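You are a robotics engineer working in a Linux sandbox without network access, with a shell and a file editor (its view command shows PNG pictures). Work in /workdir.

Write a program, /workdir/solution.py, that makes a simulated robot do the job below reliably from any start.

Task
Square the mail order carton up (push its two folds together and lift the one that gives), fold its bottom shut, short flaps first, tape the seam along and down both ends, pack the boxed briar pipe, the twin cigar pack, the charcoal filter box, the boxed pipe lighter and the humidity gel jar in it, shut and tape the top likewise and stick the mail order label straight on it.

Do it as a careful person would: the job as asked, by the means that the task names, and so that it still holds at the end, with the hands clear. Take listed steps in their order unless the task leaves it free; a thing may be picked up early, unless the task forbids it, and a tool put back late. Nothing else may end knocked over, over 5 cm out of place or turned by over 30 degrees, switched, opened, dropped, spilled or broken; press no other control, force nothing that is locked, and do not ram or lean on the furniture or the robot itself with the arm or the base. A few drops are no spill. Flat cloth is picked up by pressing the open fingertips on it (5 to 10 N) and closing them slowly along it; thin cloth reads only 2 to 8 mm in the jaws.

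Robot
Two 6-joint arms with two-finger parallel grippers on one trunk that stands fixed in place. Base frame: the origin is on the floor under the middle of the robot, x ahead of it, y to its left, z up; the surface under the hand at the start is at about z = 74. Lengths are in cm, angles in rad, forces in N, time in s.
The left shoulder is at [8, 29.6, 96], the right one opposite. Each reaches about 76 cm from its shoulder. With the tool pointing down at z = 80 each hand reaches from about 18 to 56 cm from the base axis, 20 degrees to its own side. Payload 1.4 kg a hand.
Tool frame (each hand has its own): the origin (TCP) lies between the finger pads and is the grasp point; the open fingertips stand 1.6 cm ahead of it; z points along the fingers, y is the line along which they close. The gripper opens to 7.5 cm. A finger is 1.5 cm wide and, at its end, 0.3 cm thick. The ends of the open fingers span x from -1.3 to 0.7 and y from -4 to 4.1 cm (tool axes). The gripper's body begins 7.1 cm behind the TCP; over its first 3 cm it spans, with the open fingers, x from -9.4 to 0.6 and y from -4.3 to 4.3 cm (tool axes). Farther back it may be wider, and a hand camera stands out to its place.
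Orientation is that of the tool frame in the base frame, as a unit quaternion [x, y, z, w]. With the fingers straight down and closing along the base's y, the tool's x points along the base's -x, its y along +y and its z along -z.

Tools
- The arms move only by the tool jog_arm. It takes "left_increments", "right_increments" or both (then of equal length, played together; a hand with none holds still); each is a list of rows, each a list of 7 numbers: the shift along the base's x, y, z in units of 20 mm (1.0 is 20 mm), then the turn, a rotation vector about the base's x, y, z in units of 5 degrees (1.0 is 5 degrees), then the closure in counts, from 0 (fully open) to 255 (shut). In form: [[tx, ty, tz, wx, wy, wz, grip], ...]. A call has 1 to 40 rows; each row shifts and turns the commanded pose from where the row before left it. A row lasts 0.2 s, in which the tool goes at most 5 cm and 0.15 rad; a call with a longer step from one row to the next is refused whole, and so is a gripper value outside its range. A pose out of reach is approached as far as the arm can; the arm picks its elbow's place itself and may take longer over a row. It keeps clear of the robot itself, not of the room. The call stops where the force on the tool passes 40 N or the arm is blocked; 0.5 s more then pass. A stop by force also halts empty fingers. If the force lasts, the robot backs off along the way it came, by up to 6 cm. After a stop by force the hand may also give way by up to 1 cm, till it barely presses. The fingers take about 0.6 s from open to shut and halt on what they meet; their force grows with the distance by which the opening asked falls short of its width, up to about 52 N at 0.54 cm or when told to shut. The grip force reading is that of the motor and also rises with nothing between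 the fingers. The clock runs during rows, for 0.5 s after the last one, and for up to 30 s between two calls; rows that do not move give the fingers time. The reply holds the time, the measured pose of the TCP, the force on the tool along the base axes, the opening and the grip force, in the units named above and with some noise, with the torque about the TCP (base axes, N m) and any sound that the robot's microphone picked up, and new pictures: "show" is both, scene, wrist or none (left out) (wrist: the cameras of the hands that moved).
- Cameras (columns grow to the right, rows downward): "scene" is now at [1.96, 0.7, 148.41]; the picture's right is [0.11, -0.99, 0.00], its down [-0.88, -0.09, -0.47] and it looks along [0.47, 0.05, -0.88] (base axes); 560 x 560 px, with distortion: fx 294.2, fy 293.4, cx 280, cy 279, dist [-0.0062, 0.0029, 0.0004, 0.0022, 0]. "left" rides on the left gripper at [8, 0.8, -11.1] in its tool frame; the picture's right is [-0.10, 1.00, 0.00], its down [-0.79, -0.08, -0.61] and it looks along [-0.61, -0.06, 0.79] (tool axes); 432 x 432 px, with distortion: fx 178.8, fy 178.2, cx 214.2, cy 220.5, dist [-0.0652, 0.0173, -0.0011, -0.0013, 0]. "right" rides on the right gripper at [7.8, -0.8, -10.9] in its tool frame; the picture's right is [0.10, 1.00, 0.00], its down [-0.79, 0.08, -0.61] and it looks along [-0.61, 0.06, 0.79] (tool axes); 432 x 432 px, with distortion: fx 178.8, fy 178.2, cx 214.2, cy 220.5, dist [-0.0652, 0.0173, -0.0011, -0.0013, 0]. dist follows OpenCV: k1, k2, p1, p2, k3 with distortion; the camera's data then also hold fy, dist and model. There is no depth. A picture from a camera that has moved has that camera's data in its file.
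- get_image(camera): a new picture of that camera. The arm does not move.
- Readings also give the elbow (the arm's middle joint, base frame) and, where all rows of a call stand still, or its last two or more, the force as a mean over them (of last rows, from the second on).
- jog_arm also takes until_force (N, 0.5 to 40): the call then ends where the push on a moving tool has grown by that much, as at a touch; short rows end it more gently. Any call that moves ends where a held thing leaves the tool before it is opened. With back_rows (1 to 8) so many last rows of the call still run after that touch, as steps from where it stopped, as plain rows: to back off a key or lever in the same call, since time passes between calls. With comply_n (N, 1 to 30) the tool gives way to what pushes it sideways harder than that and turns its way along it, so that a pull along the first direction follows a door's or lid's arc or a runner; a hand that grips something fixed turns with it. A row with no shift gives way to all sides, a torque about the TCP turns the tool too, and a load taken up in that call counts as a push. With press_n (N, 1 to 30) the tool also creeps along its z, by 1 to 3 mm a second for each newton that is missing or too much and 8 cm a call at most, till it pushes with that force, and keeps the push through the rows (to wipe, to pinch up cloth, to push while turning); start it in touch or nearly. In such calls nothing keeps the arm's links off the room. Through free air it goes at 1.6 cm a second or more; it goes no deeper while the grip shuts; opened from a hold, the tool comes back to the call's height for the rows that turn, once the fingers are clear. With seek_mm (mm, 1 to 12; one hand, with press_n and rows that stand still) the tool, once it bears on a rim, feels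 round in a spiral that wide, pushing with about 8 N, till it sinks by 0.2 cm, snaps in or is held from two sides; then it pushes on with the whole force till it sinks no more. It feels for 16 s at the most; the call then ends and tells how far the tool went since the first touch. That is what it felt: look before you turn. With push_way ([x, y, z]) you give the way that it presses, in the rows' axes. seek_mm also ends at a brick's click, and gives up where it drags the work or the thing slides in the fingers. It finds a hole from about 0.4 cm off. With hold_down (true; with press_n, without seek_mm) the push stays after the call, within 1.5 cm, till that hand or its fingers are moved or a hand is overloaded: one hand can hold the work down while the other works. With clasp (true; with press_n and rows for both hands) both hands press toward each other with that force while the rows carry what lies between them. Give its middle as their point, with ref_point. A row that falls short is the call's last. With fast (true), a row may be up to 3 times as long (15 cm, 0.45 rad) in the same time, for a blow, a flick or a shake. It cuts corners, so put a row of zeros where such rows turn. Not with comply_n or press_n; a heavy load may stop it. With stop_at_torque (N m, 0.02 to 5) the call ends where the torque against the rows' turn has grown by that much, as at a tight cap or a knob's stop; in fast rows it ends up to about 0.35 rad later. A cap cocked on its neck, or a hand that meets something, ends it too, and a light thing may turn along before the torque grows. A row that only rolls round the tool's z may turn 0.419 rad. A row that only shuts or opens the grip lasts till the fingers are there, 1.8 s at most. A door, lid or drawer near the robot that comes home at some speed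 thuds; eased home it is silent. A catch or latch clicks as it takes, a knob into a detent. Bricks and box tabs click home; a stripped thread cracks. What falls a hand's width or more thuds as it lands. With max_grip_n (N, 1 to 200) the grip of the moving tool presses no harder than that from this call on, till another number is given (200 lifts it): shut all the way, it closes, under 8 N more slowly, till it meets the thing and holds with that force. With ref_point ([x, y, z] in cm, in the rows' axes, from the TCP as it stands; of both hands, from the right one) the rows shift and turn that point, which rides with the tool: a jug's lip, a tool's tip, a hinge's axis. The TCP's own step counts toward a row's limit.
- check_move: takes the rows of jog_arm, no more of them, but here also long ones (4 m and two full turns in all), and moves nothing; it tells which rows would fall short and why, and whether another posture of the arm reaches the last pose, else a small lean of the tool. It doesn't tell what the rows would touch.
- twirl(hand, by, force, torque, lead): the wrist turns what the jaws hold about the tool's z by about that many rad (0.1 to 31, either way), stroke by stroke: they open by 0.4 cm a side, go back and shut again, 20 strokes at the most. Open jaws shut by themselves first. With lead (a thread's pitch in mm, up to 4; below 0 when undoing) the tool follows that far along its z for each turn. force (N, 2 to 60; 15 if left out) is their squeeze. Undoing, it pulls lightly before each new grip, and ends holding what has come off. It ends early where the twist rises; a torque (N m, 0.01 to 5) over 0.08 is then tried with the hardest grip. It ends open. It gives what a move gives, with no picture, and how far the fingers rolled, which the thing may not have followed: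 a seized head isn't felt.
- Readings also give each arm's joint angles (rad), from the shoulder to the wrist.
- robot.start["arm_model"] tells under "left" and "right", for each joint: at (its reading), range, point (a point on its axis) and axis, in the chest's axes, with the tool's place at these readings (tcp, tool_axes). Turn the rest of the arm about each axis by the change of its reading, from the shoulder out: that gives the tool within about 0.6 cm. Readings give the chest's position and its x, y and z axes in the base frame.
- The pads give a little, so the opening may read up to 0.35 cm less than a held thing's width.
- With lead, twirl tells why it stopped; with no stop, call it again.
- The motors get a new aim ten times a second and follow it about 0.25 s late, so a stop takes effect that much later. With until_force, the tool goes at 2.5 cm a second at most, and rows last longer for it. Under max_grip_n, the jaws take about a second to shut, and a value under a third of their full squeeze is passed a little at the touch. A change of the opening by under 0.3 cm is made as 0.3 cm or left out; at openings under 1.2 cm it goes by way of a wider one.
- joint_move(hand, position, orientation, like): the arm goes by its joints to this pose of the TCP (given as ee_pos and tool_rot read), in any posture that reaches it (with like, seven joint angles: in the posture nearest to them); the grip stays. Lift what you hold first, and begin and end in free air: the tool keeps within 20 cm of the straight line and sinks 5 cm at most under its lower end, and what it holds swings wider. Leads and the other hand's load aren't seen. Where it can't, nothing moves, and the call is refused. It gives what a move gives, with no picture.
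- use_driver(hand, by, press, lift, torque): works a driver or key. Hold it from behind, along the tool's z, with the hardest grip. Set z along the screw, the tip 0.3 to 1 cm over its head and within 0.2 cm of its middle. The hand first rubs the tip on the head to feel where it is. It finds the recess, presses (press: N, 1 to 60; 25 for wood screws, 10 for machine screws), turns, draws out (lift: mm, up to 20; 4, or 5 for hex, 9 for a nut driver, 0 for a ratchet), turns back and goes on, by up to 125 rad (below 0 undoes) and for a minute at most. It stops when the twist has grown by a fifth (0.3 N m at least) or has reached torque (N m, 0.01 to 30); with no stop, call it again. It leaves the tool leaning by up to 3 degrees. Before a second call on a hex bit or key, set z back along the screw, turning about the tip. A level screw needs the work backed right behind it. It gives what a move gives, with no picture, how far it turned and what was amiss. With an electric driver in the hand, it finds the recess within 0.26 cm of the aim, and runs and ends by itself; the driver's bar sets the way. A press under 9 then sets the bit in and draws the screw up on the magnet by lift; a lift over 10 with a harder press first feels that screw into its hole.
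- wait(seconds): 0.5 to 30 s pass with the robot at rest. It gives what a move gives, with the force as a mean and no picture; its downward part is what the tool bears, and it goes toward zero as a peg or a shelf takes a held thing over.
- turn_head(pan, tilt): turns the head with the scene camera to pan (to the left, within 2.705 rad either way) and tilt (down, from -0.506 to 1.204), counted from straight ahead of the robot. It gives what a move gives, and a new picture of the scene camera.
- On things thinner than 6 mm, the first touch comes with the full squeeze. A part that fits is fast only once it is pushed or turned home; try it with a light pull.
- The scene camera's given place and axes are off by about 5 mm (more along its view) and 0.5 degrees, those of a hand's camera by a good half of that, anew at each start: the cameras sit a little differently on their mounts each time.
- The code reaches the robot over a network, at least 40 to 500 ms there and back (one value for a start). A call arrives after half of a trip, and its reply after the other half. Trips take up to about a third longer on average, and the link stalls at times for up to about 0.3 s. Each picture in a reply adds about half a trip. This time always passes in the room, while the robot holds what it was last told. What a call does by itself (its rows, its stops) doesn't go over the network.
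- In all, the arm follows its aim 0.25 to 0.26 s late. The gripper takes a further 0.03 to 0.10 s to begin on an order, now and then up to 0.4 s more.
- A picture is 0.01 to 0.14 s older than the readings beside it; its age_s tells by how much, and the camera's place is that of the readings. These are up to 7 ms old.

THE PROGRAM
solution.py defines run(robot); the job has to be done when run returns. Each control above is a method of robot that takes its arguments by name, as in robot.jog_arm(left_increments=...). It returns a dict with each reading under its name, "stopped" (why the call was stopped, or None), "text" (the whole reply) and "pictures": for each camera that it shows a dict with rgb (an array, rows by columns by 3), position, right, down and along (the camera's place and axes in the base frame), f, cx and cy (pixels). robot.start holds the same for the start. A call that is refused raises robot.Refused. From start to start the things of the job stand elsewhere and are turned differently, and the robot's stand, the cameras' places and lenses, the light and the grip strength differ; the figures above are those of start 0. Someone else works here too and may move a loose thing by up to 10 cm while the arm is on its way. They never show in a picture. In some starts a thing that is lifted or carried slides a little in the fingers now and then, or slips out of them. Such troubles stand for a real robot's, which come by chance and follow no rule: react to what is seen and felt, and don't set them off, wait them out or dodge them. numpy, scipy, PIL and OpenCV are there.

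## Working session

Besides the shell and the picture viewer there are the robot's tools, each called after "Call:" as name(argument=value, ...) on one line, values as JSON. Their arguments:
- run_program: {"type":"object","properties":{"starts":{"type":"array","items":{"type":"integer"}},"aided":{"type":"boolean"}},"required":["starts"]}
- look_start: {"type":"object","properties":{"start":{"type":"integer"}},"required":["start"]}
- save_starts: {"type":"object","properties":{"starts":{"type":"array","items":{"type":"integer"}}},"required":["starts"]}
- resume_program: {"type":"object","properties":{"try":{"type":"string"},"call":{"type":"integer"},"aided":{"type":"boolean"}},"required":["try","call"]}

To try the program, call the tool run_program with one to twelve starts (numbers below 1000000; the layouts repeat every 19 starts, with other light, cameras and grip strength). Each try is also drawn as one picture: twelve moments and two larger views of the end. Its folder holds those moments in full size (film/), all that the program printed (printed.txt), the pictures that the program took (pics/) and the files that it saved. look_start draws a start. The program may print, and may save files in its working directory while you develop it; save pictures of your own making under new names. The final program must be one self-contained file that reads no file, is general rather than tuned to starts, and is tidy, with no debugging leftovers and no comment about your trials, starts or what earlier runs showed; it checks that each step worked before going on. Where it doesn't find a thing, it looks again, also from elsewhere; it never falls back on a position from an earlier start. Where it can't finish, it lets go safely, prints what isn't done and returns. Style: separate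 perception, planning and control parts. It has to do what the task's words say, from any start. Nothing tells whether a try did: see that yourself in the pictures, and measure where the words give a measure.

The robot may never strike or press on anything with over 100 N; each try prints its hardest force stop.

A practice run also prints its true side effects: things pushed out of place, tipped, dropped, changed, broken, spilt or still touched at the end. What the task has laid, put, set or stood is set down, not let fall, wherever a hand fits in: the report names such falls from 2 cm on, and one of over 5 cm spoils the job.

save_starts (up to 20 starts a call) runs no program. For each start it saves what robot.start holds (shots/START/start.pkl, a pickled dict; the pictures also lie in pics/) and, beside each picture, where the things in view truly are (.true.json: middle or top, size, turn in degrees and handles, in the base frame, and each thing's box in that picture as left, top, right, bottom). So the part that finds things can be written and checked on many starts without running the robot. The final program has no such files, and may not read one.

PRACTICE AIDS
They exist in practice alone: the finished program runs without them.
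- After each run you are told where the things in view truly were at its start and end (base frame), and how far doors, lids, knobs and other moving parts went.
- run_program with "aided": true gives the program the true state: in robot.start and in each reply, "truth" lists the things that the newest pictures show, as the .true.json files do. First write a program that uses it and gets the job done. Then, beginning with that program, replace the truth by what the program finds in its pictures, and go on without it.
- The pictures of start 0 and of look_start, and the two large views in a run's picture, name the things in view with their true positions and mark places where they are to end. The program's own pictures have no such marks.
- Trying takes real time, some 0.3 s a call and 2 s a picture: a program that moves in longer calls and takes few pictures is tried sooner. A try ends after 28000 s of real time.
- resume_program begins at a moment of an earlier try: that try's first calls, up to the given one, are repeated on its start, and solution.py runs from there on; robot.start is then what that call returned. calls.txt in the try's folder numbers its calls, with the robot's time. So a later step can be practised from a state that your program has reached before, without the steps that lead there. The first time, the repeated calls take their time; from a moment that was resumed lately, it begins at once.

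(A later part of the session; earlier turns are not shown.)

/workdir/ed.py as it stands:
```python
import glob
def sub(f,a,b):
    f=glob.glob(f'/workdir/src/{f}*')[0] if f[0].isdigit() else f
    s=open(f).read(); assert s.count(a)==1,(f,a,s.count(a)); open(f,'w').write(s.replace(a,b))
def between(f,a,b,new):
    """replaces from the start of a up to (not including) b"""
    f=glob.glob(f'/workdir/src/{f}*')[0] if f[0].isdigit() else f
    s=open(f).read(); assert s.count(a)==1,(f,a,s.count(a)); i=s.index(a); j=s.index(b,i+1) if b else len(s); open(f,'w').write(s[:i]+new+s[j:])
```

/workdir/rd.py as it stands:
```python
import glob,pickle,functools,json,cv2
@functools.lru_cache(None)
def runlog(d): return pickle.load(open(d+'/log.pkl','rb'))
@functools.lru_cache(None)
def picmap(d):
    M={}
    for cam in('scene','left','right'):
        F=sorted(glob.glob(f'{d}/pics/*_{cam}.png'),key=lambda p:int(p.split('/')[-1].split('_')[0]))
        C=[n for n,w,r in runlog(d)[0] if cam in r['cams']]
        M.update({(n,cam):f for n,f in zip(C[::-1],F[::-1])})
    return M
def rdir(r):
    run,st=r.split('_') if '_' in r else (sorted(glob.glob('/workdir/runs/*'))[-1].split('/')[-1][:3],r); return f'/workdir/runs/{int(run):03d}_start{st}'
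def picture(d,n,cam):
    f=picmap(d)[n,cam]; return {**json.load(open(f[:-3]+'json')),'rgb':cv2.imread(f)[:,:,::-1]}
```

Call:
run_program(starts=[1,6,8,10,12,16,0,5,7,9], aided=true)

```text
start 1: the program ran to its end; ended at 36 s after 18 calls; force stops 0; side effects: none; picture: runs/068_start1/film.png
truly, at the start (base frame, cm): mail order carton middle [35.7, -12.4, 74.2], turned -98.0 degrees; boxed briar pipe middle [61.5, 14.1, 75.9], turned -130.0 degrees; mail order carton inside top [31.3, -11.8, 82.8], turned -98.0 degrees; twin cigar pack middle [44.8, 16.9, 75.3], turned 67.0 degrees; charcoal filter box middle [33.7, 3.7, 75.7], turned -7.0 degrees; boxed pipe lighter middle [34.4, 25.0, 75.4], turned -48.0 degrees; humidity gel jar middle [25.3, 9.3, 75.9], turned -55.0 degrees; mail order label middle [47.4, -50.9, 81.5], turned -98.0 degrees; mail order carton back wall middle [33.3, -29.2, 75.2], turned to 178.0 degrees (shut 90.0, open 0.0); mail order carton back bottom flap middle [24.0, -27.9, 75.2], turned to 0.0 degrees (shut 90.0, open 0.0); mail order carton back top flap middle [42.6, -30.6, 75.2], turned to 0.0 degrees (shut 90.0, open 0.0); mail order carton front bottom flap middle [26.4, -11.1, 74.2], turned to 0.0 degrees (shut 90.0, open 0.0); mail order carton left wall middle [36.3, -8.4, 74.9], turned to 2.0 degrees (shut 90.0, open 0.0); mail order carton left bottom flap middle [27.4, -7.2, 74.9], turned to 0.0 degrees (shut 90.0, open 0.0); mail order carton front top flap middle [45.0, -13.7, 74.2], turned to 0.0 degrees (shut 90.0, open 0.0); mail order carton left top flap middle [45.2, -9.7, 74.9], turned to 0.0 degrees (shut 90.0, open 0.0)
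truly, at the end (base frame, cm): boxed briar pipe middle [61.5, 14.1, 75.9], turned -130.0 degrees; mail order carton inside top [31.3, -11.8, 82.8], turned -98.0 degrees; twin cigar pack middle [44.8, 16.9, 75.3], turned 67.0 degrees; charcoal filter box middle [33.7, 3.7, 75.7], turned -7.0 degrees; boxed pipe lighter middle [34.4, 25.0, 75.4], turned -48.0 degrees; humidity gel jar middle [25.3, 9.3, 75.9], turned -55.0 degrees; mail order label middle [47.4, -50.9, 81.5], turned -98.0 degrees; red tape gun middle [30.4, -62.8, 76.9], turned 2.0 degrees; mail order carton back bottom flap middle [24.0, -27.9, 75.2], turned to 0.0 degrees (shut 90.0, open 0.0); mail order carton back wall middle [33.3, -29.2, 75.2], turned to 178.0 degrees (shut 90.0, open 0.0); label feeder middle [49.9, -51.3, 77.7], turned -98.0 degrees
truly, parts that move: mail order carton back wall turns from 90 (shut) to 0 (open) degrees: 178 at the start, 178 to 178 on the way, 178 at the end; mail order carton back bottom flap turns from 90 (shut) to 0 (open) degrees: 0 at the start, 0 to 0 on the way, 0 at the end; mail order carton back top flap turns from 90 (shut) to 0 (open) degrees: 0 at the start, 0 to 0 on the way, 0 at the end; mail order carton front bottom flap turns from 90 (shut) to 0 (open) degrees: 0 at the start, 0 to 0 on the way, 0 at the end; mail order carton left wall turns from 90 (shut) to 0 (open) degrees: 2 at the start, 2 to 2 on the way, 2 at the end; mail order carton left bottom flap turns from 90 (shut) to 0 (open) degrees: 0 at the start, 0 to 0 on the way, 0 at the end; mail order carton front top flap turns from 90 (shut) to 0 (open) degrees: 0 at the start, 0 to 0 on the way, 0 at the end; mail order carton left top flap turns from 90 (shut) to 0 (open)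 degrees: 0 at the start, 0 to 0 on the way, 0 at the end

start 6: the program ran to its end; ended at 39 s after 18 calls; force stops 0; side effects: none; picture: runs/068_start6/film.png
truly, at the start (base frame, cm): mail order carton middle [47.5, -6.1, 74.2], turned -66.0 degrees; boxed briar pipe middle [71.6, 19.8, 75.9], turned 85.0 degrees; mail order carton inside top [43.4, -7.9, 82.8], turned -66.0 degrees; twin cigar pack middle [68.7, -0.6, 75.3], turned 82.0 degrees; charcoal filter box middle [52.1, 18.3, 75.7], turned -137.0 degrees; boxed pipe lighter middle [41.7, 35.7, 75.4], turned 104.0 degrees; humidity gel jar middle [51.3, 30.2, 75.9], turned -9.0 degrees; mail order label middle [66.1, -38.1, 81.5], turned -120.0 degrees; mail order carton right bottom flap middle [47.6, -28.9, 74.5], turned to -0.0 degrees (shut 90.0, open 0.0); mail order carton back bottom flap middle [45.7, -25.4, 75.2], turned to 0.0 degrees (shut 90.0, open 0.0); red tape gun middle [54.0, -56.3, 76.9], turned -16.0 degrees
truly, at the end (base frame, cm): mail order carton middle [47.5, -6.1, 74.2], turned -66.0 degrees; boxed briar pipe middle [71.6, 19.8, 75.9], turned 85.0 degrees; mail order carton inside top [43.4, -7.9, 82.8], turned -66.0 degrees; twin cigar pack middle [68.7, -0.6, 75.3], turned 82.0 degrees; charcoal filter box middle [52.1, 18.3, 75.7], turned -137.0 degrees; boxed pipe lighter middle [41.7, 35.7, 75.4], turned 104.0 degrees; humidity gel jar middle [51.3, 30.2, 75.9], turned -9.0 degrees; mail order label middle [66.1, -38.1, 81.5], turned -120.0 degrees
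truly, parts that move: mail order carton right bottom flap turns from 90 (shut) to 0 (open) degrees: -0 at the start, -0 to -0 on the way, -0 at the end; mail order carton back bottom flap turns from 90 (shut) to 0 (open) degrees: 0 at the start, 0 to 0 on the way, 0 at the end; mail order carton back wall turns from 90 (shut) to 0 (open) degrees: 178 at the start, 178 to 178 on the way, 178 at the end; mail order carton front bottom flap turns from 90 (shut) to 0 (open) degrees: 0 at the start, 0 to 0 on the way, 0 at the end; mail order carton left bottom flap turns from 90 (shut) to 0 (open) degrees: 0 at the start, 0 to 0 on the way, 0 at the end; mail order carton back top flap turns from 90 (shut) to 0 (open) degrees: 0 at the start, 0 to 0 on the way, 0 at the end; mail order carton left wall turns from 90 (shut) to 0 (open) degrees: 2 at the start, 2 to 2 on the way, 2 at the end; mail order carton left top flap turns from 90 (shut) to 0 (open) degrees: 0 at the start, 0 to 0 on the way, 0 at the end

start 8: the program ran to its end; ended at 33 s after 18 calls; force stops 0; side effects: none; picture: runs/068_start8/film.png
truly, at the start (base frame, cm): boxed briar pipe middle [67.5, 20.6, 75.9], turned 70.0 degrees; mail order carton inside top [37.9, 0.8, 82.8], turned -102.0 degrees; twin cigar pack middle [57.3, 33.3, 75.3], turned -64.0 degrees; charcoal filter box middle [67.0, -2.5, 75.7], turned -136.0 degrees; boxed pipe lighter middle [43.1, 29.0, 75.4], turned -3.0 degrees; humidity gel jar middle [42.1, 19.1, 75.9], turned 162.0 degrees; mail order label middle [60.5, -36.8, 81.5], turned -101.0 degrees; mail order carton back bottom flap middle [29.5, -14.8, 75.2], turned to 0.0 degrees (shut 90.0, open 0.0); mail order carton left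 bottom flap middle [34.3, 5.6, 74.9], turned to 0.0 degrees (shut 90.0, open 0.0); mail order carton front bottom flap middle [33.1, 1.8, 74.2], turned to 0.0 degrees (shut 90.0, open 0.0); mail order carton back wall middle [38.7, -16.8, 75.2], turned to 178.0 degrees (shut 90.0, open 0.0); mail order carton left wall middle [43.1, 3.8, 74.9], turned to 2.0 degrees (shut 90.0, open 0.0); mail order carton back top flap middle [47.9, -18.7, 75.2], turned to 0.0 degrees (shut 90.0, open 0.0); mail order carton left top flap middle [51.9, 1.9, 74.9], turned to 0.0 degrees (shut 90.0, open 0.0); mail order carton front top flap middle [51.5, -2.1, 74.2], turned to 0.0 degrees (shut 90.0, open 0.0)
truly, at the end (base frame, cm): mail order carton middle [42.3, -0.2, 74.2], turned -102.0 degrees; boxed briar pipe middle [67.5, 20.6, 75.9], turned 70.0 degrees; mail order carton inside top [37.9, 0.8, 82.8], turned -102.0 degrees; twin cigar pack middle [57.3, 33.3, 75.3], turned -64.0 degrees; charcoal filter box middle [67.0, -2.5, 75.7], turned -136.0 degrees; boxed pipe lighter middle [43.1, 29.0, 75.4], turned -3.0 degrees; humidity gel jar middle [42.1, 19.1, 75.9], turned 162.0 degrees; mail order label middle [60.5, -36.8, 81.5], turned -101.0 degrees
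truly, parts that move: mail order carton back bottom flap turns from 90 (shut) to 0 (open) degrees: 0 at the start, 0 to 0 on the way, 0 at the end; mail order carton left bottom flap turns from 90 (shut) to 0 (open) degrees: 0 at the start, 0 to 0 on the way, 0 at the end; mail order carton front bottom flap turns from 90 (shut) to 0 (open) degrees: 0 at the start, 0 to 0 on the way, 0 at the end; mail order carton back wall turns from 90 (shut) to 0 (open) degrees: 178 at the start, 178 to 178 on the way, 178 at the end; mail order carton left wall turns from 90 (shut) to 0 (open) degrees: 2 at the start, 2 to 2 on the way, 2 at the end; mail order carton back top flap turns from 90 (shut) to 0 (open) degrees: 0 at the start, 0 to 0 on the way, 0 at the end; mail order carton left top flap turns from 90 (shut) to 0 (open) degrees: 0 at the start, 0 to 0 on the way, 0 at the end; mail order carton front top flap turns from 90 (shut) to 0 (open) degrees: 0 at the start, 0 to 0 on the way, 0 at the end

start 10: the program ran to its end; ended at 31 s after 18 calls; force stops 0; side effects: none; picture: runs/068_start10/film.png
truly, at the start (base frame, cm): mail order carton middle [40.7, -4.7, 74.2], turned -95.0 degrees; boxed briar pipe middle [62.9, -18.9, 75.9], turned -102.0 degrees; mail order carton inside top [36.2, -4.3, 82.8], turned -95.0 degrees; twin cigar pack middle [66.2, 7.6, 75.3], turned 164.0 degrees; charcoal filter box middle [57.0, 22.9, 75.7], turned 102.0 degrees; boxed pipe lighter middle [67.3, -3.5, 75.4], turned -131.0 degrees; humidity gel jar middle [65.0, 21.0, 75.9], turned -21.0 degrees; mail order label middle [63.2, -53.0, 81.5], turned -111.0 degrees; mail order carton back bottom flap middle [29.8, -20.8, 75.2], turned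 to 0.0 degrees (shut 90.0, open 0.0); mail order carton back wall middle [39.2, -21.6, 75.2], turned to 178.0 degrees (shut 90.0, open 0.0); mail order carton front bottom flap middle [31.3, -3.9, 74.2], turned to 0.0 degrees (shut 90.0, open 0.0); mail order carton left bottom flap middle [32.1, 0.1, 74.9], turned to 0.0 degrees (shut 90.0, open 0.0); mail order carton back top flap middle [48.5, -22.5, 75.2], turned to 0.0 degrees (shut 90.0, open 0.0); mail order carton left wall middle [41.0, -0.7, 74.9], turned to 2.0 degrees (shut 90.0, open 0.0); mail order carton front top flap middle [50.0, -5.5, 74.2], turned to 0.0 degrees (shut 90.0, open 0.0); mail order carton left top flap middle [50.0, -1.5, 74.9], turned to 0.0 degrees (shut 90.0, open 0.0)
truly, at the end (base frame, cm): mail order carton middle [40.7, -4.7, 74.2], turned -95.0 degrees; boxed briar pipe middle [62.9, -18.9, 75.9], turned -102.0 degrees; mail order carton inside top [36.2, -4.3, 82.8], turned -95.0 degrees; twin cigar pack middle [66.2, 7.6, 75.3], turned 164.0 degrees; charcoal filter box middle [57.0, 22.9, 75.7], turned 102.0 degrees; boxed pipe lighter middle [67.3, -3.5, 75.4], turned -131.0 degrees; humidity gel jar middle [65.0, 21.0, 75.9], turned -21.0 degrees; mail order label middle [63.2, -53.0, 81.5], turned -111.0 degrees; red tape gun middle [40.2, -55.0, 76.9], turned -1.0 degrees
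truly, parts that move: mail order carton back bottom flap turns from 90 (shut) to 0 (open) degrees: 0 at the start, 0 to 0 on the way, 0 at the end; mail order carton back wall turns from 90 (shut) to 0 (open) degrees: 178 at the start, 178 to 178 on the way, 178 at the end; mail order carton front bottom flap turns from 90 (shut) to 0 (open) degrees: 0 at the start, 0 to 0 on the way, 0 at the end; mail order carton left bottom flap turns from 90 (shut) to 0 (open) degrees: 0 at the start, 0 to 0 on the way, 0 at the end; mail order carton back top flap turns from 90 (shut) to 0 (open) degrees: 0 at the start, 0 to 0 on the way, 0 at the end; mail order carton left wall turns from 90 (shut) to 0 (open) degrees: 2 at the start, 2 to 2 on the way, 2 at the end; mail order carton front top flap turns from 90 (shut) to 0 (open) degrees: 0 at the start, 0 to 0 on the way, 0 at the end; mail order carton left top flap turns from 90 (shut) to 0 (open) degrees: 0 at the start, 0 to 0 on the way, 0 at the end

start 12: the program ran to its end; ended at 30 s after 18 calls; force stops 0; side effects: none; picture: runs/068_start12/film.png
truly, at the start (base frame, cm): mail order carton middle [34.0, -8.7, 74.2], turned -100.0 degrees; boxed briar pipe middle [57.9, 16.9, 75.9], turned 105.0 degrees; mail order carton inside top [29.6, -8.0, 82.8], turned -100.0 degrees; twin cigar pack middle [44.7, 14.8, 75.3], turned -104.0 degrees; charcoal filter box middle [33.4, 10.9, 75.7], turned 151.0 degrees; boxed pipe lighter middle [59.3, 3.3, 75.4], turned -159.0 degrees; humidity gel jar middle [29.4, 21.6, 75.9], turned -65.0 degrees; mail order label middle [44.4, -47.6, 81.5], turned -100.0 degrees; mail order carton back wall middle [31.0, -25.5, 75.2], turned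 to 178.0 degrees (shut 90.0, open 0.0); mail order carton back top flap middle [40.3, -27.1, 75.2], turned to 0.0 degrees (shut 90.0, open 0.0); mail order carton front top flap middle [43.2, -10.4, 74.2], turned to 0.0 degrees (shut 90.0, open 0.0); mail order carton left wall middle [34.7, -4.8, 74.9], turned to 2.0 degrees (shut 90.0, open 0.0); mail order carton left top flap middle [43.5, -6.3, 74.9], turned to 0.0 degrees (shut 90.0, open 0.0); mail order carton back bottom flap middle [21.8, -23.9, 75.2], turned to 0.0 degrees (shut 90.0, open 0.0); mail order carton front bottom flap middle [24.7, -7.1, 74.2], turned to 0.0 degrees (shut 90.0, open 0.0); mail order carton left bottom flap middle [25.8, -3.2, 74.9], turned to 0.0 degrees (shut 90.0, open 0.0)
truly, at the end (base frame, cm): mail order carton middle [34.0, -8.7, 74.2], turned -100.0 degrees; boxed briar pipe middle [57.9, 16.9, 75.9], turned 105.0 degrees; mail order carton inside top [29.6, -8.0, 82.8], turned -100.0 degrees; twin cigar pack middle [44.7, 14.8, 75.3], turned -104.0 degrees; charcoal filter box middle [33.4, 10.9, 75.7], turned 151.0 degrees; boxed pipe lighter middle [59.3, 3.3, 75.4], turned -159.0 degrees; humidity gel jar middle [29.4, 21.6, 75.9], turned -65.0 degrees; mail order label middle [44.4, -47.6, 81.5], turned -100.0 degrees; red tape gun middle [27.1, -58.9, 76.9], turned 0.0 degrees; label feeder middle [47.0, -48.1, 77.7], turned -100.0 degrees; mail order carton back wall middle [31.0, -25.5, 75.2], turned to 178.0 degrees (shut 90.0, open 0.0); mail order carton back bottom flap middle [21.8, -23.9, 75.2], turned to 0.0 degrees (shut 90.0, open 0.0); mail order carton back top flap middle [40.3, -27.1, 75.2], turned to 0.0 degrees (shut 90.0, open 0.0)
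truly, parts that move: mail order carton back wall turns from 90 (shut) to 0 (open) degrees: 178 at the start, 178 to 178 on the way, 178 at the end; mail order carton back top flap turns from 90 (shut) to 0 (open) degrees: 0 at the start, 0 to 0 on the way, 0 at the end; mail order carton front top flap turns from 90 (shut) to 0 (open) degrees: 0 at the start, 0 to 0 on the way, 0 at the end; mail order carton left wall turns from 90 (shut) to 0 (open) degrees: 2 at the start, 2 to 2 on the way, 2 at the end; mail order carton left top flap turns from 90 (shut) to 0 (open) degrees: 0 at the start, 0 to 0 on the way, 0 at the end; mail order carton back bottom flap turns from 90 (shut) to 0 (open) degrees: 0 at the start, 0 to 0 on the way, 0 at the end; mail order carton front bottom flap turns from 90 (shut) to 0 (open) degrees: 0 at the start, 0 to 0 on the way, 0 at the end; mail order carton left bottom flap turns from 90 (shut) to 0 (open) degrees: 0 at the start, 0 to 0 on the way, 0 at the end

start 16: the program ran to its end; ended at 32 s after 18 calls; force stops 0; side effects: none; picture: runs/068_start16/film.png
truly, at the start (base frame, cm): boxed briar pipe middle [65.8, 5.6, 75.9], turned 116.0 degrees; mail order carton inside top [36.0, -12.1, 82.8], turned -102.0 degrees; twin cigar pack middle [48.3, 4.9, 75.3], turned 176.0 degrees; charcoal filter box middle [61.5, -6.4, 75.7], turned -61.0 degrees; boxed pipe lighter middle [54.2, 21.8, 75.4], turned 12.0 degrees; humidity gel jar middle [30.5, 13.1, 75.9], turned -5.0 degrees; mail order label middle [49.1, -52.4, 81.5], turned -102.0 degrees; mail order carton back bottom flap middle [27.5, -27.6, 75.2], turned to 0.0 degrees (shut 90.0, open 0.0); mail order carton back wall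 middle [36.7, -29.6, 75.2], turned to 178.0 degrees (shut 90.0, open 0.0); mail order carton front bottom flap middle [31.2, -11.0, 74.2], turned to 0.0 degrees (shut 90.0, open 0.0); mail order carton back top flap middle [45.8, -31.7, 75.2], turned to 0.0 degrees (shut 90.0, open 0.0); mail order carton left bottom flap middle [32.4, -7.2, 74.9], turned to 0.0 degrees (shut 90.0, open 0.0); mail order carton left wall middle [41.2, -9.1, 74.9], turned to 2.0 degrees (shut 90.0, open 0.0); mail order carton front top flap middle [49.5, -15.1, 74.2], turned to 0.0 degrees (shut 90.0, open 0.0); mail order carton left top flap middle [50.0, -11.1, 74.9], turned to 0.0 degrees (shut 90.0, open 0.0); label feeder middle [51.6, -52.9, 77.7], turned -102.0 degrees
truly, at the end (base frame, cm): boxed briar pipe middle [65.8, 5.6, 75.9], turned 116.0 degrees; mail order carton inside top [36.0, -12.1, 82.8], turned -102.0 degrees; twin cigar pack middle [48.3, 4.9, 75.3], turned 176.0 degrees; charcoal filter box middle [61.5, -6.4, 75.7], turned -61.0 degrees; boxed pipe lighter middle [54.2, 21.8, 75.4], turned 12.0 degrees; humidity gel jar middle [30.5, 13.1, 75.9], turned -5.0 degrees; mail order label middle [49.1, -52.4, 81.5], turned -102.0 degrees; red tape gun middle [31.3, -62.9, 76.9], turned -2.0 degrees; mail order carton back bottom flap middle [27.5, -27.6, 75.2], turned to 0.0 degrees (shut 90.0, open 0.0); mail order carton back wall middle [36.7, -29.6, 75.2], turned to 178.0 degrees (shut 90.0, open 0.0); label feeder middle [51.6, -52.9, 77.7], turned -102.0 degrees
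truly, parts that move: mail order carton back bottom flap turns from 90 (shut) to 0 (open) degrees: 0 at the start, 0 to 0 on the way, 0 at the end; mail order carton back wall turns from 90 (shut) to 0 (open) degrees: 178 at the start, 178 to 178 on the way, 178 at the end; mail order carton front bottom flap turns from 90 (shut) to 0 (open) degrees: 0 at the start, 0 to 0 on the way, 0 at the end; mail order carton back top flap turns from 90 (shut) to 0 (open) degrees: 0 at the start, 0 to 0 on the way, 0 at the end; mail order carton left bottom flap turns from 90 (shut) to 0 (open) degrees: 0 at the start, 0 to 0 on the way, 0 at the end; mail order carton left wall turns from 90 (shut) to 0 (open) degrees: 2 at the start, 2 to 2 on the way, 2 at the end; mail order carton front top flap turns from 90 (shut) to 0 (open) degrees: 0 at the start, 0 to 0 on the way, 0 at the end; mail order carton left top flap turns from 90 (shut) to 0 (open) degrees: 0 at the start, 0 to 0 on the way, 0 at the end

start 0: the program ran to its end; ended at 34 s after 18 calls; force stops 0; side effects: none; picture: runs/068_start0/film.png
truly, at the start (base frame, cm): mail order carton middle [42.8, -0.1, 74.2], turned -88.0 degrees; boxed briar pipe middle [44.4, 19.7, 75.9], turned -165.0 degrees; mail order carton inside top [38.4, -0.3, 82.8], turned -88.0 degrees; twin cigar pack middle [31.8, 36.4, 75.3], turned -160.0 degrees; charcoal filter box middle [23.6, 16.2, 75.7], turned -39.0 degrees; boxed pipe lighter middle [40.1, 27.8, 75.4], turned -156.0 degrees; humidity gel jar middle [32.1, 24.3, 75.9], turned -75.0 degrees; mail order label middle [65.2, -36.1, 81.5], turned -83.0 degrees; mail order carton back bottom flap middle [33.9, -17.4, 75.2], turned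 to 0.0 degrees (shut 90.0, open 0.0); mail order carton front bottom flap middle [33.4, -0.4, 74.2], turned to 0.0 degrees (shut 90.0, open 0.0); mail order carton left bottom flap middle [33.7, 3.6, 74.9], turned to 0.0 degrees (shut 90.0, open 0.0); mail order carton left wall middle [42.7, 3.9, 74.9], turned to 2.0 degrees (shut 90.0, open 0.0); mail order carton back wall middle [43.3, -17.1, 75.2], turned to 178.0 degrees (shut 90.0, open 0.0); mail order carton left top flap middle [51.7, 4.1, 74.9], turned to 0.0 degrees (shut 90.0, open 0.0); mail order carton back top flap middle [52.7, -16.9, 75.2], turned to 0.0 degrees (shut 90.0, open 0.0); mail order carton front top flap middle [52.2, 0.1, 74.2], turned to 0.0 degrees (shut 90.0, open 0.0)
truly, at the end (base frame, cm): mail order carton middle [42.8, -0.1, 74.2], turned -88.0 degrees; boxed briar pipe middle [44.4, 19.7, 75.9], turned -165.0 degrees; mail order carton inside top [38.4, -0.3, 82.8], turned -88.0 degrees; twin cigar pack middle [31.8, 36.4, 75.3], turned -160.0 degrees; charcoal filter box middle [23.6, 16.2, 75.7], turned -39.0 degrees; boxed pipe lighter middle [40.1, 27.8, 75.4], turned -156.0 degrees; humidity gel jar middle [32.1, 24.3, 75.9], turned -75.0 degrees; mail order label middle [65.2, -36.1, 81.5], turned -83.0 degrees; red tape gun middle [44.3, -56.9, 76.9], turned 4.0 degrees
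truly, parts that move: mail order carton back bottom flap turns from 90 (shut) to 0 (open) degrees: 0 at the start, 0 to 0 on the way, 0 at the end; mail order carton front bottom flap turns from 90 (shut) to 0 (open) degrees: 0 at the start, 0 to 0 on the way, 0 at the end; mail order carton left bottom flap turns from 90 (shut) to 0 (open) degrees: 0 at the start, 0 to 0 on the way, 0 at the end; mail order carton left wall turns from 90 (shut) to 0 (open) degrees: 2 at the start, 2 to 2 on the way, 2 at the end; mail order carton back wall turns from 90 (shut) to 0 (open) degrees: 178 at the start, 178 to 178 on the way, 178 at the end; mail order carton left top flap turns from 90 (shut) to 0 (open) degrees: 0 at the start, 0 to 0 on the way, 0 at the end; mail order carton back top flap turns from 90 (shut) to 0 (open) degrees: 0 at the start, 0 to 0 on the way, 0 at the end; mail order carton front top flap turns from 90 (shut) to 0 (open) degrees: 0 at the start, 0 to 0 on the way, 0 at the end

start 5: the program ran to its end; ended at 32 s after 18 calls; force stops 0; side effects: none; picture: runs/068_start5/film.png
truly, at the start (base frame, cm): mail order carton middle [45.3, -7.8, 74.2], turned -57.0 degrees; boxed briar pipe middle [66.0, 13.5, 75.9], turned 26.0 degrees; mail order carton inside top [41.6, -10.2, 82.8], turned -57.0 degrees; twin cigar pack middle [51.7, 20.7, 75.3], turned -76.0 degrees; charcoal filter box middle [44.1, 13.9, 75.7], turned -75.0 degrees; boxed pipe lighter middle [60.3, 28.6, 75.4], turned -11.0 degrees; humidity gel jar middle [33.8, 15.0, 75.9], turned 126.0 degrees; mail order label middle [74.2, -41.8, 81.5], turned -95.0 degrees; mail order carton left bottom flap middle [35.6, -9.4, 74.9], turned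 to 0.0 degrees (shut 90.0, open 0.0); mail order carton front bottom flap middle [37.5, -12.9, 74.2], turned to 0.0 degrees (shut 90.0, open 0.0); mail order carton left wall middle [43.1, -4.4, 74.9], turned to 2.0 degrees (shut 90.0, open 0.0); mail order carton back bottom flap middle [46.8, -27.1, 75.2], turned to 0.0 degrees (shut 90.0, open 0.0); mail order carton left top flap middle [50.6, 0.5, 74.9], turned to 0.0 degrees (shut 90.0, open 0.0); mail order carton front top flap middle [53.2, -2.6, 74.2], turned to 0.0 degrees (shut 90.0, open 0.0); mail order carton back wall middle [54.7, -22.0, 75.2], turned to 178.0 degrees (shut 90.0, open 0.0); mail order carton back top flap middle [62.5, -16.8, 75.2], turned to 0.0 degrees (shut 90.0, open 0.0)
truly, at the end (base frame, cm): mail order carton middle [45.3, -7.8, 74.2], turned -57.0 degrees; boxed briar pipe middle [66.0, 13.5, 75.9], turned 26.0 degrees; mail order carton inside top [41.6, -10.2, 82.8], turned -57.0 degrees; twin cigar pack middle [51.7, 20.7, 75.3], turned -76.0 degrees; charcoal filter box middle [44.1, 13.9, 75.7], turned -75.0 degrees; boxed pipe lighter middle [60.3, 28.6, 75.4], turned -11.0 degrees; humidity gel jar middle [33.8, 15.0, 75.9], turned 126.0 degrees; mail order label middle [74.2, -41.8, 81.5], turned -95.0 degrees
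truly, parts that move: mail order carton left bottom flap turns from 90 (shut) to 0 (open) degrees: 0 at the start, 0 to 0 on the way, 0 at the end; mail order carton front bottom flap turns from 90 (shut) to 0 (open) degrees: 0 at the start, 0 to 0 on the way, 0 at the end; mail order carton left wall turns from 90 (shut) to 0 (open) degrees: 2 at the start, 2 to 2 on the way, 2 at the end; mail order carton back bottom flap turns from 90 (shut) to 0 (open) degrees: 0 at the start, 0 to 0 on the way, 0 at the end; mail order carton left top flap turns from 90 (shut) to 0 (open) degrees: 0 at the start, 0 to 0 on the way, 0 at the end; mail order carton front top flap turns from 90 (shut) to 0 (open) degrees: 0 at the start, 0 to 0 on the way, 0 at the end; mail order carton back wall turns from 90 (shut) to 0 (open) degrees: 178 at the start, 178 to 178 on the way, 178 at the end; mail order carton back top flap turns from 90 (shut) to 0 (open) degrees: 0 at the start, 0 to 0 on the way, 0 at the end

start 7: the program ran to its end; ended at 31 s after 18 calls; force stops 0; side effects: none; picture: runs/068_start7/film.png
truly, at the start (base frame, cm): mail order carton middle [43.3, -2.9, 74.2], turned -72.0 degrees; boxed briar pipe middle [60.4, 32.0, 75.9], turned 88.0 degrees; mail order carton inside top [39.0, -4.2, 82.8], turned -72.0 degrees; twin cigar pack middle [49.2, 29.6, 75.3], turned -72.0 degrees; charcoal filter box middle [37.8, 15.9, 75.7], turned -33.0 degrees; boxed pipe lighter middle [60.4, 17.6, 75.4], turned 57.0 degrees; humidity gel jar middle [37.4, 25.6, 75.9], turned 74.0 degrees; mail order label middle [68.3, -33.8, 81.5], turned -103.0 degrees; mail order carton front bottom flap middle [34.4, -5.7, 74.2], turned to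 0.0 degrees (shut 90.0, open 0.0); mail order carton left bottom flap middle [33.5, -1.8, 74.9], turned to 0.0 degrees (shut 90.0, open 0.0); mail order carton back bottom flap middle [39.5, -21.9, 75.2], turned to 0.0 degrees (shut 90.0, open 0.0); mail order carton left wall middle [42.1, 1.0, 74.9], turned to 2.0 degrees (shut 90.0, open 0.0); mail order carton back wall middle [48.4, -19.1, 75.2], turned to 178.0 degrees (shut 90.0, open 0.0); mail order carton front top flap middle [52.3, 0.0, 74.2], turned to 0.0 degrees (shut 90.0, open 0.0); mail order carton left top flap middle [50.7, 3.7, 74.9], turned to 0.0 degrees (shut 90.0, open 0.0); mail order carton back top flap middle [57.4, -16.2, 75.2], turned to 0.0 degrees (shut 90.0, open 0.0)
truly, at the end (base frame, cm): mail order carton middle [43.3, -2.9, 74.2], turned -72.0 degrees; boxed briar pipe middle [60.4, 32.0, 75.9], turned 88.0 degrees; mail order carton inside top [39.0, -4.2, 82.8], turned -72.0 degrees; twin cigar pack middle [49.2, 29.6, 75.3], turned -72.0 degrees; charcoal filter box middle [37.8, 15.9, 75.7], turned -33.0 degrees; boxed pipe lighter middle [60.4, 17.6, 75.4], turned 57.0 degrees; humidity gel jar middle [37.4, 25.6, 75.9], turned 74.0 degrees; mail order label middle [68.3, -33.8, 81.5], turned -103.0 degrees
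truly, parts that move: mail order carton front bottom flap turns from 90 (shut) to 0 (open) degrees: 0 at the start, 0 to 0 on the way, 0 at the end; mail order carton left bottom flap turns from 90 (shut) to 0 (open) degrees: 0 at the start, 0 to 0 on the way, 0 at the end; mail order carton back bottom flap turns from 90 (shut) to 0 (open) degrees: 0 at the start, 0 to 0 on the way, 0 at the end; mail order carton left wall turns from 90 (shut) to 0 (open) degrees: 2 at the start, 2 to 2 on the way, 2 at the end; mail order carton back wall turns from 90 (shut) to 0 (open) degrees: 178 at the start, 178 to 178 on the way, 178 at the end; mail order carton front top flap turns from 90 (shut) to 0 (open) degrees: 0 at the start, 0 to 0 on the way, 0 at the end; mail order carton left top flap turns from 90 (shut) to 0 (open) degrees: 0 at the start, 0 to 0 on the way, 0 at the end; mail order carton back top flap turns from 90 (shut) to 0 (open) degrees: 0 at the start, 0 to 0 on the way, 0 at the end

start 9: the program ran to its end; ended at 33 s after 18 calls; force stops 0; side effects: none; picture: runs/068_start9/film.png
truly, at the start (base frame, cm): mail order carton middle [37.0, 3.4, 74.2], turned -98.0 degrees; boxed briar pipe middle [58.5, 10.2, 75.9], turned -84.0 degrees; mail order carton inside top [32.6, 4.0, 82.8], turned -98.0 degrees; twin cigar pack middle [38.0, 39.1, 75.3], turned -84.0 degrees; charcoal filter box middle [46.7, 32.5, 75.7], turned 101.0 degrees; boxed pipe lighter middle [58.4, 27.5, 75.4], turned 21.0 degrees; humidity gel jar middle [27.9, 29.9, 75.9], turned -30.0 degrees; mail order label middle [48.9, -35.1, 81.5], turned -98.0 degrees; red tape gun middle [32.0, -47.0, 76.9], turned 2.0 degrees; label feeder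 middle [51.5, -35.4, 77.7], turned -98.0 degrees; mail order carton right wall middle [34.2, -17.4, 74.5], turned to 2.0 degrees (shut 90.0, open 0.0); mail order carton right bottom flap middle [25.2, -16.2, 74.5], turned to -0.0 degrees (shut 90.0, open 0.0); mail order carton back wall middle [34.7, -13.4, 75.2], turned to 178.0 degrees (shut 90.0, open 0.0); mail order carton back bottom flap middle [25.4, -12.1, 75.2], turned to 0.0 degrees (shut 90.0, open 0.0); mail order carton back top flap middle [44.0, -14.7, 75.2], turned to 0.0 degrees (shut 90.0, open 0.0)
truly, at the end (base frame, cm): mail order carton middle [37.0, 3.4, 74.2], turned -98.0 degrees; boxed briar pipe middle [58.5, 10.2, 75.9], turned -84.0 degrees; mail order carton inside top [32.6, 4.0, 82.8], turned -98.0 degrees; twin cigar pack middle [38.0, 39.1, 75.3], turned -84.0 degrees; charcoal filter box middle [46.7, 32.5, 75.7], turned 101.0 degrees; boxed pipe lighter middle [58.4, 27.5, 75.4], turned 21.0 degrees; humidity gel jar middle [27.9, 29.9, 75.9], turned -30.0 degrees; mail order label middle [48.9, -35.1, 81.5], turned -98.0 degrees; red tape gun middle [32.0, -47.0, 76.9], turned 2.0 degrees
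truly, parts that move: mail order carton right wall turns from 90 (shut) to 0 (open) degrees: 2 at the start, 2 to 2 on the way, 2 at the end; mail order carton right bottom flap turns from 90 (shut) to 0 (open) degrees: -0 at the start, -0 to -0 on the way, -0 at the end; mail order carton back wall turns from 90 (shut) to 0 (open) degrees: 178 at the start, 178 to 178 on the way, 178 at the end; mail order carton back bottom flap turns from 90 (shut) to 0 (open) degrees: 0 at the start, 0 to 0 on the way, 0 at the end; mail order carton back top flap turns from 90 (shut) to 0 (open) degrees: 0 at the start, 0 to 0 on the way, 0 at the end; mail order carton left wall turns from 90 (shut) to 0 (open) degrees: 2 at the start, 2 to 2 on the way, 2 at the end; mail order carton left top flap turns from 90 (shut) to 0 (open) degrees: 0 at the start, 0 to 0 on the way, 0 at the end; mail order carton left bottom flap turns from 90 (shut) to 0 (open) degrees: 0 at the start, 0 to 0 on the way, 0 at the end
```

```bash
cd /workdir && tail -12 runs/068_start1/out.txt; tail -3 runs/068_start9/out.txt
```

```text
    self.find(*SHAPES)
    ~~~~~~~~~^^^^^^^^^
  File "/workdir/src/70_skills.py", line 39, in find
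    missing = self.world.survey(*self.look(), names)
  File "/workdir/devrun.py", line 57, in sv2
    states.append((P.n,'survey',1,(list(names),),state())); r=sv(w,sc,names); bad=[e for m,e in(err(w,n) for n in names) if m>.5]
                                                              ~~^^^^^^^^^^^^
  File "/workdir/src/35_world.py", line 100, in survey
    rests_on = [FLAT] * (name in self.places and self.places[name].z > TABLE_Z)
               ~~~~~~~^~~~~~~~~~~~~~~~~~~~~~~~~~~~~~~~~~~~~~~~~~~~~~~~~~~~~~~~~
TypeError: can't multiply sequence by non-int of type 'numpy.bool'

               ~~~~~~~^~~~~~~~~~~~~~~~~~~~~~~~~~~~~~~~~~~~~~~~~~~~~~~~~~~~~~~~~
TypeError: can't multiply sequence by non-int of type 'numpy.bool'
```

```bash
cd /workdir && cat src/35_world.py; grep -n '\] \* (' src/*.py
```

```text
# ======================================================================================
# Perception: keeping track of the carton and the other things
# ======================================================================================

@dataclass
class Carton:
    """The opened carton. It stands or lies; `upper` are the flaps that point up or to the robot."""
    place: Place
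    lying: bool = False
    shear: float = 90.0
    upper: tuple = (0, 0, 0, 0)
    lower: tuple = (0, 0, 0, 0)

    @property
    def height(self):
        return WALL + (FLAP if self.lower[1] < 45 else BOARD / 2)

    @property
    def rim(self):
        """The frame at the height of the upper hinges, in the middle of the carton once it is square."""
        return self.place.sub(WIDTH / 2 * (sind(self.shear) - 1), -WIDTH / 2 * cosd(self.shear), up=self.height)

    @property
    def solids(self):
        if self.lying:
            return self.place.put(lying_solids(self.shear, self.upper, self.lower))
        return self.place.sub(up=self.height - WALL / 2).put(tube_solids(self.shear, self.upper, self.lower))

    def but(self, **changes):
        return replace(self, **changes)


def fit_carton(views, guess, loose):
    """Fits place and bends to the outline; `loose` is how far (degrees) the shear may be off."""
    def carton(values):
        sway = values[8] * np.array([1, 0, -1, 0])
        return guess.but(place=Place(*values[:3]), shear=values[3], upper=tuple(values[4:8]),
                         lower=tuple(guess.lower + sway))

    bends = [0.5 if bend > 87 else 6 for bend in guess.upper]
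    fit = fit_outlines(lambda values: [(view, carton(values).solids, "card") for view in views],
                       [*guess.place, guess.shear, *guess.upper, 0], [2, 2, 6, loose, *bends, 3], (14, 10, 7, 5, 3, 2, 2))
    return fit.support, carton(fit.values)


def overlay_carton(view, guess, loose, table):
    """Shifts, turns and shears the guess until its silhouette covers the most card."""
    room = view.silhouette(table.put([np.vstack([TABLE_TOP, TABLE_TOP + 25 * Z])]))
    evidence = cv2.pyrDown((2 * view.mask("card") * room - 1) * (1 - view.hidden))
    middle = guess.place.at(up=guess.height / 2)
    pixel = view.project(middle)
    reach = int(7 * view.focal[0] / norm(middle - view.position))
    trials = []
    for turned, shear in itertools.product(range(-30, 31, 6), np.arange(-(loose // 5), loose // 5 + 1) * 10):
        trial = guess.but(place=guess.place.sub(yaw=turned), shear=max(guess.shear + shear, 3))
        scores = cv2.matchTemplate(np.pad(evidence, reach), cv2.pyrDown(view.silhouette(trial.solids)), cv2.TM_CCORR)
        _, score, _, spot = cv2.minMaxLoc(scores)
        x, y, _ = view.on_level(pixel + 2 * (np.array(spot) - reach), middle[2])[0]
        trials.append((score, trial.but(place=Place(x, y, trial.place.yaw))))
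    return max(trials, key=lambda trial: trial[0])[1]


class World:
    """Where the table, the carton and the other things were last seen."""

    def __init__(self):
        self.errors = {"scene": np.zeros(6), LEFT: np.zeros(15), RIGHT: np.zeros(15)}
        self.table = None
        self.carton = None
        self.places = {}

    @property
    def boards(self):
        return self.carton.solids if self.carton else []

    def solids(self, but=()):
        solids = [solid for name, place in self.places.items() if name not in but for solid in place.put(SHAPES[name].solids)]
        return solids + self.boards

    def bounds(self, but=()):
        return [box for name, place in self.places.items() if name not in but for box in place.put(SHAPES[name].bounds)]

    def obstacles(self, but=(), carton=False):
        """The loose things, the robot's trunk and whatever may stand beyond the table's edges."""
        depth, width = TABLE_SIZE / 2 + 10
        walls = [corners((depth, depth + 30), (-width, width), (-74, 100))]
        walls += [corners((10 - depth, depth), (side * width, side * (width + 30)), (-74, 100)) for side in (1, -1)]
        return self.bounds(but) + self.table.put(walls) + TRUNK + self.boards * carton

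    def room_on_table(self, points):
        return (TABLE_SIZE / 2 - np.abs(self.table.local(points)[..., :2])).min(-1)

    def survey(self, scene, names):
        """Looks for things in the scene camera's view and tells which were not found."""
        self.table = self.table or find_table(scene)
        if self.table is None:
            return list(names)
        missing = []
        for name in names:
            rests_on = [FLAT] * (name in self.places and self.places[name].z > TABLE_Z)
            search = functools.partial(find_thing, scene, name, self.table, self.solids(but=(name, *rests_on)))
            place = (name in self.places and search(self.places[name])) or search()
            if place and name != LEAFLET:
                place = fit_thing([scene], name, place, self.bounds((name,)) + self.boards)
            if place:
                self.places[name] = place
            else:
                missing.append(name)
        return missing

    def confirm(self, views, name):
        """Refines the place of a thing and tells whether it still lies there. For a good, the hand's view comes first."""
        for some in [views] * (name not in GOODS) + [[view] for view in views[::-1]]:
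            place = fit_thing(some, name, self.places[name], self.bounds((name,)) + self.boards)
            if place:
                self.places[name] = place
                return True
        return False

    def follow_carton(self, views, loose=1.0, guesses=()):
        """Refines the carton's place and shape, also from other guesses, and tells whether it was found."""
        def unobstructed(view):
            clutter = view.silhouette(self.bounds(), 1) * (1 - view.silhouette(self.carton.solids, 2))
            other = copy.copy(view)
            other.hidden = np.maximum(view.hidden, clutter * cv2.dilate(view.mask("card"), np.ones((3, 3))))
            return other

        views, guesses = [unobstructed(view) for view in views], (self.carton, *guesses)
        fits = [fit_carton(views, guess, loose) for guess in guesses]
        if len(fits) > 1 or fits[0][0] < 0.75:
            fits += [fit_carton(views, overlay_carton(views[0], guess, loose, self.table), loose) for guess in guesses]
        support, carton = max(fits, key=lambda fit: fit[0])
        if support > 0.45:
            self.carton = carton
        return support > 0.45


def fit_label(view, guess):
    """The place of the label on the carton, or None."""
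    fit = fit_outlines(lambda values: [(view, Place(*values, guess.z).put([LABEL]), "white")], [*guess], (2, 2, 15), (6, 4, 3, 2, 2))
    place = Place(*fit.values, guess.z)
    return place if view.share("white", *place.put([corners(range(-5, 6), range(-3, 4), (0,))])) > 0.4 else None


src/20_vision.py:161:        beside = flatten(vertices[first] * (1 - part) + vertices[second] * part)
src/20_vision.py:164:            probes = beside + step * unit(along[:, ::-1] * (1, -1))
src/20_vision.py:172:        return view.project(vertices[self.first] * (1 - part) + vertices[self.second] * part)
src/20_vision.py:177:        normals = along[:, ::-1] * (-1, 1)
src/25_things.py:127:    return terms + [(view, place.put([LABEL + FEEDER_HEIGHT * Z]), "white")] * (name == FEEDER)
src/35_world.py:100:            rests_on = [FLAT] * (name in self.places and self.places[name].z > TABLE_Z)
src/35_world.py:113:        for some in [views] * (name not in GOODS) + [[view] for view in views[::-1]]:
```

```bash
cd /workdir && cat > e.py <<'EOF'
from ed import *
sub('35','rests_on = [FLAT] * (name in self.places and self.places[name].z > TABLE_Z)','rests_on = [FLAT] if name in self.places and self.places[name].z > TABLE_Z else []')
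EOF
python3 e.py; cat rp.py; cat tdry.py | head -60
```

```text
"""replay of perception states"""
import lib,sys
from lib import *
from rd import *
def states(r): return runlog(rdir(r))[1]
def replay(r,call):
    d=rdir(r); n,kind,nv,a,st=[s for s in runlog(d)[1] if s[0]==call][0]; D=pickle.loads(st); H=D.pop('hands')
    for h,x in H.items(): x.arm.shift=x.arm.shoulder-Arm(h).shoulder
    job=Job.__new__(Job); job.__dict__.update(D); b=job.body=Body.__new__(Body); b.hands,b.left,b.right=H,H[LEFT],H[RIGHT]
    L={k:x for k,w,x in runlog(d)[0]}; cams=[(k,L[k]['cams'][0]) for k in range(n-nv+1,n+1)]
    class R:
        def get_image(s,camera): return {'pictures':{camera:picture(d,[k for k,c in cams if c==camera][0],camera)}}
    b.robot=R(); return job,job.look(*[c for k,c in cams[1:]]),a,tru(L[cams[0][0]])
"""offline dry run: perfect robot, no perception"""
import lib,sys,time,traceback
from tplan import *
from multiprocessing import Pool
lib.expect=lambda c,t:None
lib.HOPELESS=1e9; lib.fit_label=lambda *a:None
class FB(Body):
    def __init__(s):
        r={}
        for h in SIDE:
            q=HOME[h]; p,R,_,_=Arm(h).chain(q); r.update({h+'_joint angles':np.insert(q,2,0),h+'_grip_width':7.5,h+'_ee_pos':p,h+'_tool_rot':Rotation.from_matrix(R).as_quat()})
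        super().__init__(type('R',(),{'start':r})); s.n=0; s.o=[]
    def play(s,steps,**k):
        s.n+=len(steps); miss=0; gap=99; og=99; obs=s.job.world.obstacles(but=(FLAT,GUN,*GOODS))
        for st in steps:
            for h,(q,a) in st.items():
                H=s.hands[h]; H.wanted=H.readings=q; H.aim=a; H.width=a.opening; miss=max(miss,norm(H.miss))
            a,b=s.left.balls(),s.right.balls(); g=ball_gaps(a[0],b)-a[1]; who=g.argmin() if g.min()<gap else who; gap=min(gap,g.min()); og=min(og,*((gaps(c,obs)-r).min() for c,r in(a,b)))
        w=where()
        if miss>.3: s.o.append(f'{w}:miss{miss:.1f}')
        if gap<.3: s.o.append(f'{w}:arms{gap:.1f}#{who}')
        if og<.3 and 'stick' not in w: s.o.append(f'{w}:obs{og:.1f}')
def where():
    f=[f for f in traceback.extract_stack() if '80_job' in f.filename][-1]; return f'{f.name[:9]}{f.lineno}'
class DJ(Job):
    def __init__(s,k): s.body=FB(); s.body.job=s; s.world=world(k); s.world.confirm=lambda *a:True; s.layout=s.gun_rest=None; s.used=set(); s.carried,s.pinched,s.guesses={},{},[]
    def look(s,*a): return [None]
    def find(s,*a): pass
    def sight(s,*a): pass
    def finger_span(s): return 0
    def get_ready(s): pass
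    def see_carton(s,*a,**k): return True
    def draw_nearer(s,n):
        g,fr=s.layout.plan_rake(n); Job.draw_nearer(s,n); s.world.places[n]=Place(*fr.at(-5)[:2],s.world.places[n].yaw); s.body.o.append('rake')
    def mount_edge(s,w): s.body.move(right=w['first edge']+w['landing'])
    def tape(s,end): s.end=end; Job.tape(s,end)
    def hold_shut(s):
        s.note(place=s.world.carton.place.sub(yaw=-2)); p=Job.hold_shut(s); s.note(place=s.layout.taping[s.end]); return p
    def shift(s,n,g,p): s.body.o.append(n[0]+g.hand[0].upper()); Job.shift(s,n,g,p)
    def choose(s,g,p,t=CARTON):
        c=s.rate(g,p,t)
        if c.min()>LIM: s.body.o.append(f'{where()}{g.hand[0]}={c.min():.1f}')
        return c.argmin()
    def go(s,n,goal,opening=None):
        try: Job.go(s,n,goal,opening)
        except Trouble: s.body.o.append(f'{where()}:NOROUTE{n[0]}'); s.body.swing({n:[goal]},opening)
LIM=float(sys.argv[2]) if len(sys.argv)>2 else 1.2
def one(k):
    j=DJ(k); t=time.time()
    quick=len(sys.argv)>3
    for i,F in enumerate(j.steps().values()):
        if quick and i==1: j.lay_out(); [j.world.places.pop(n) for n in GOODS]
        elif not(quick and 6<=i<=10): [f() for f in F]
    print(k,f'{time.time()-t:.0f}s',*('(%.0f,%.0f,%.0f)'%tuple(p) for L in[j.layout] for p in(L.opening,L.setting[BOTTOM],L.folding[BOTTOM],L.taping[BOTTOM],L.lying,L.setting[TOP],L.folding[TOP],L.taping[TOP])),' '.join(j.body.o),flush=True)
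if __name__=='__main__':
    with Pool(2) as P: P.map(one,eval(sys.argv[1]),1)
```

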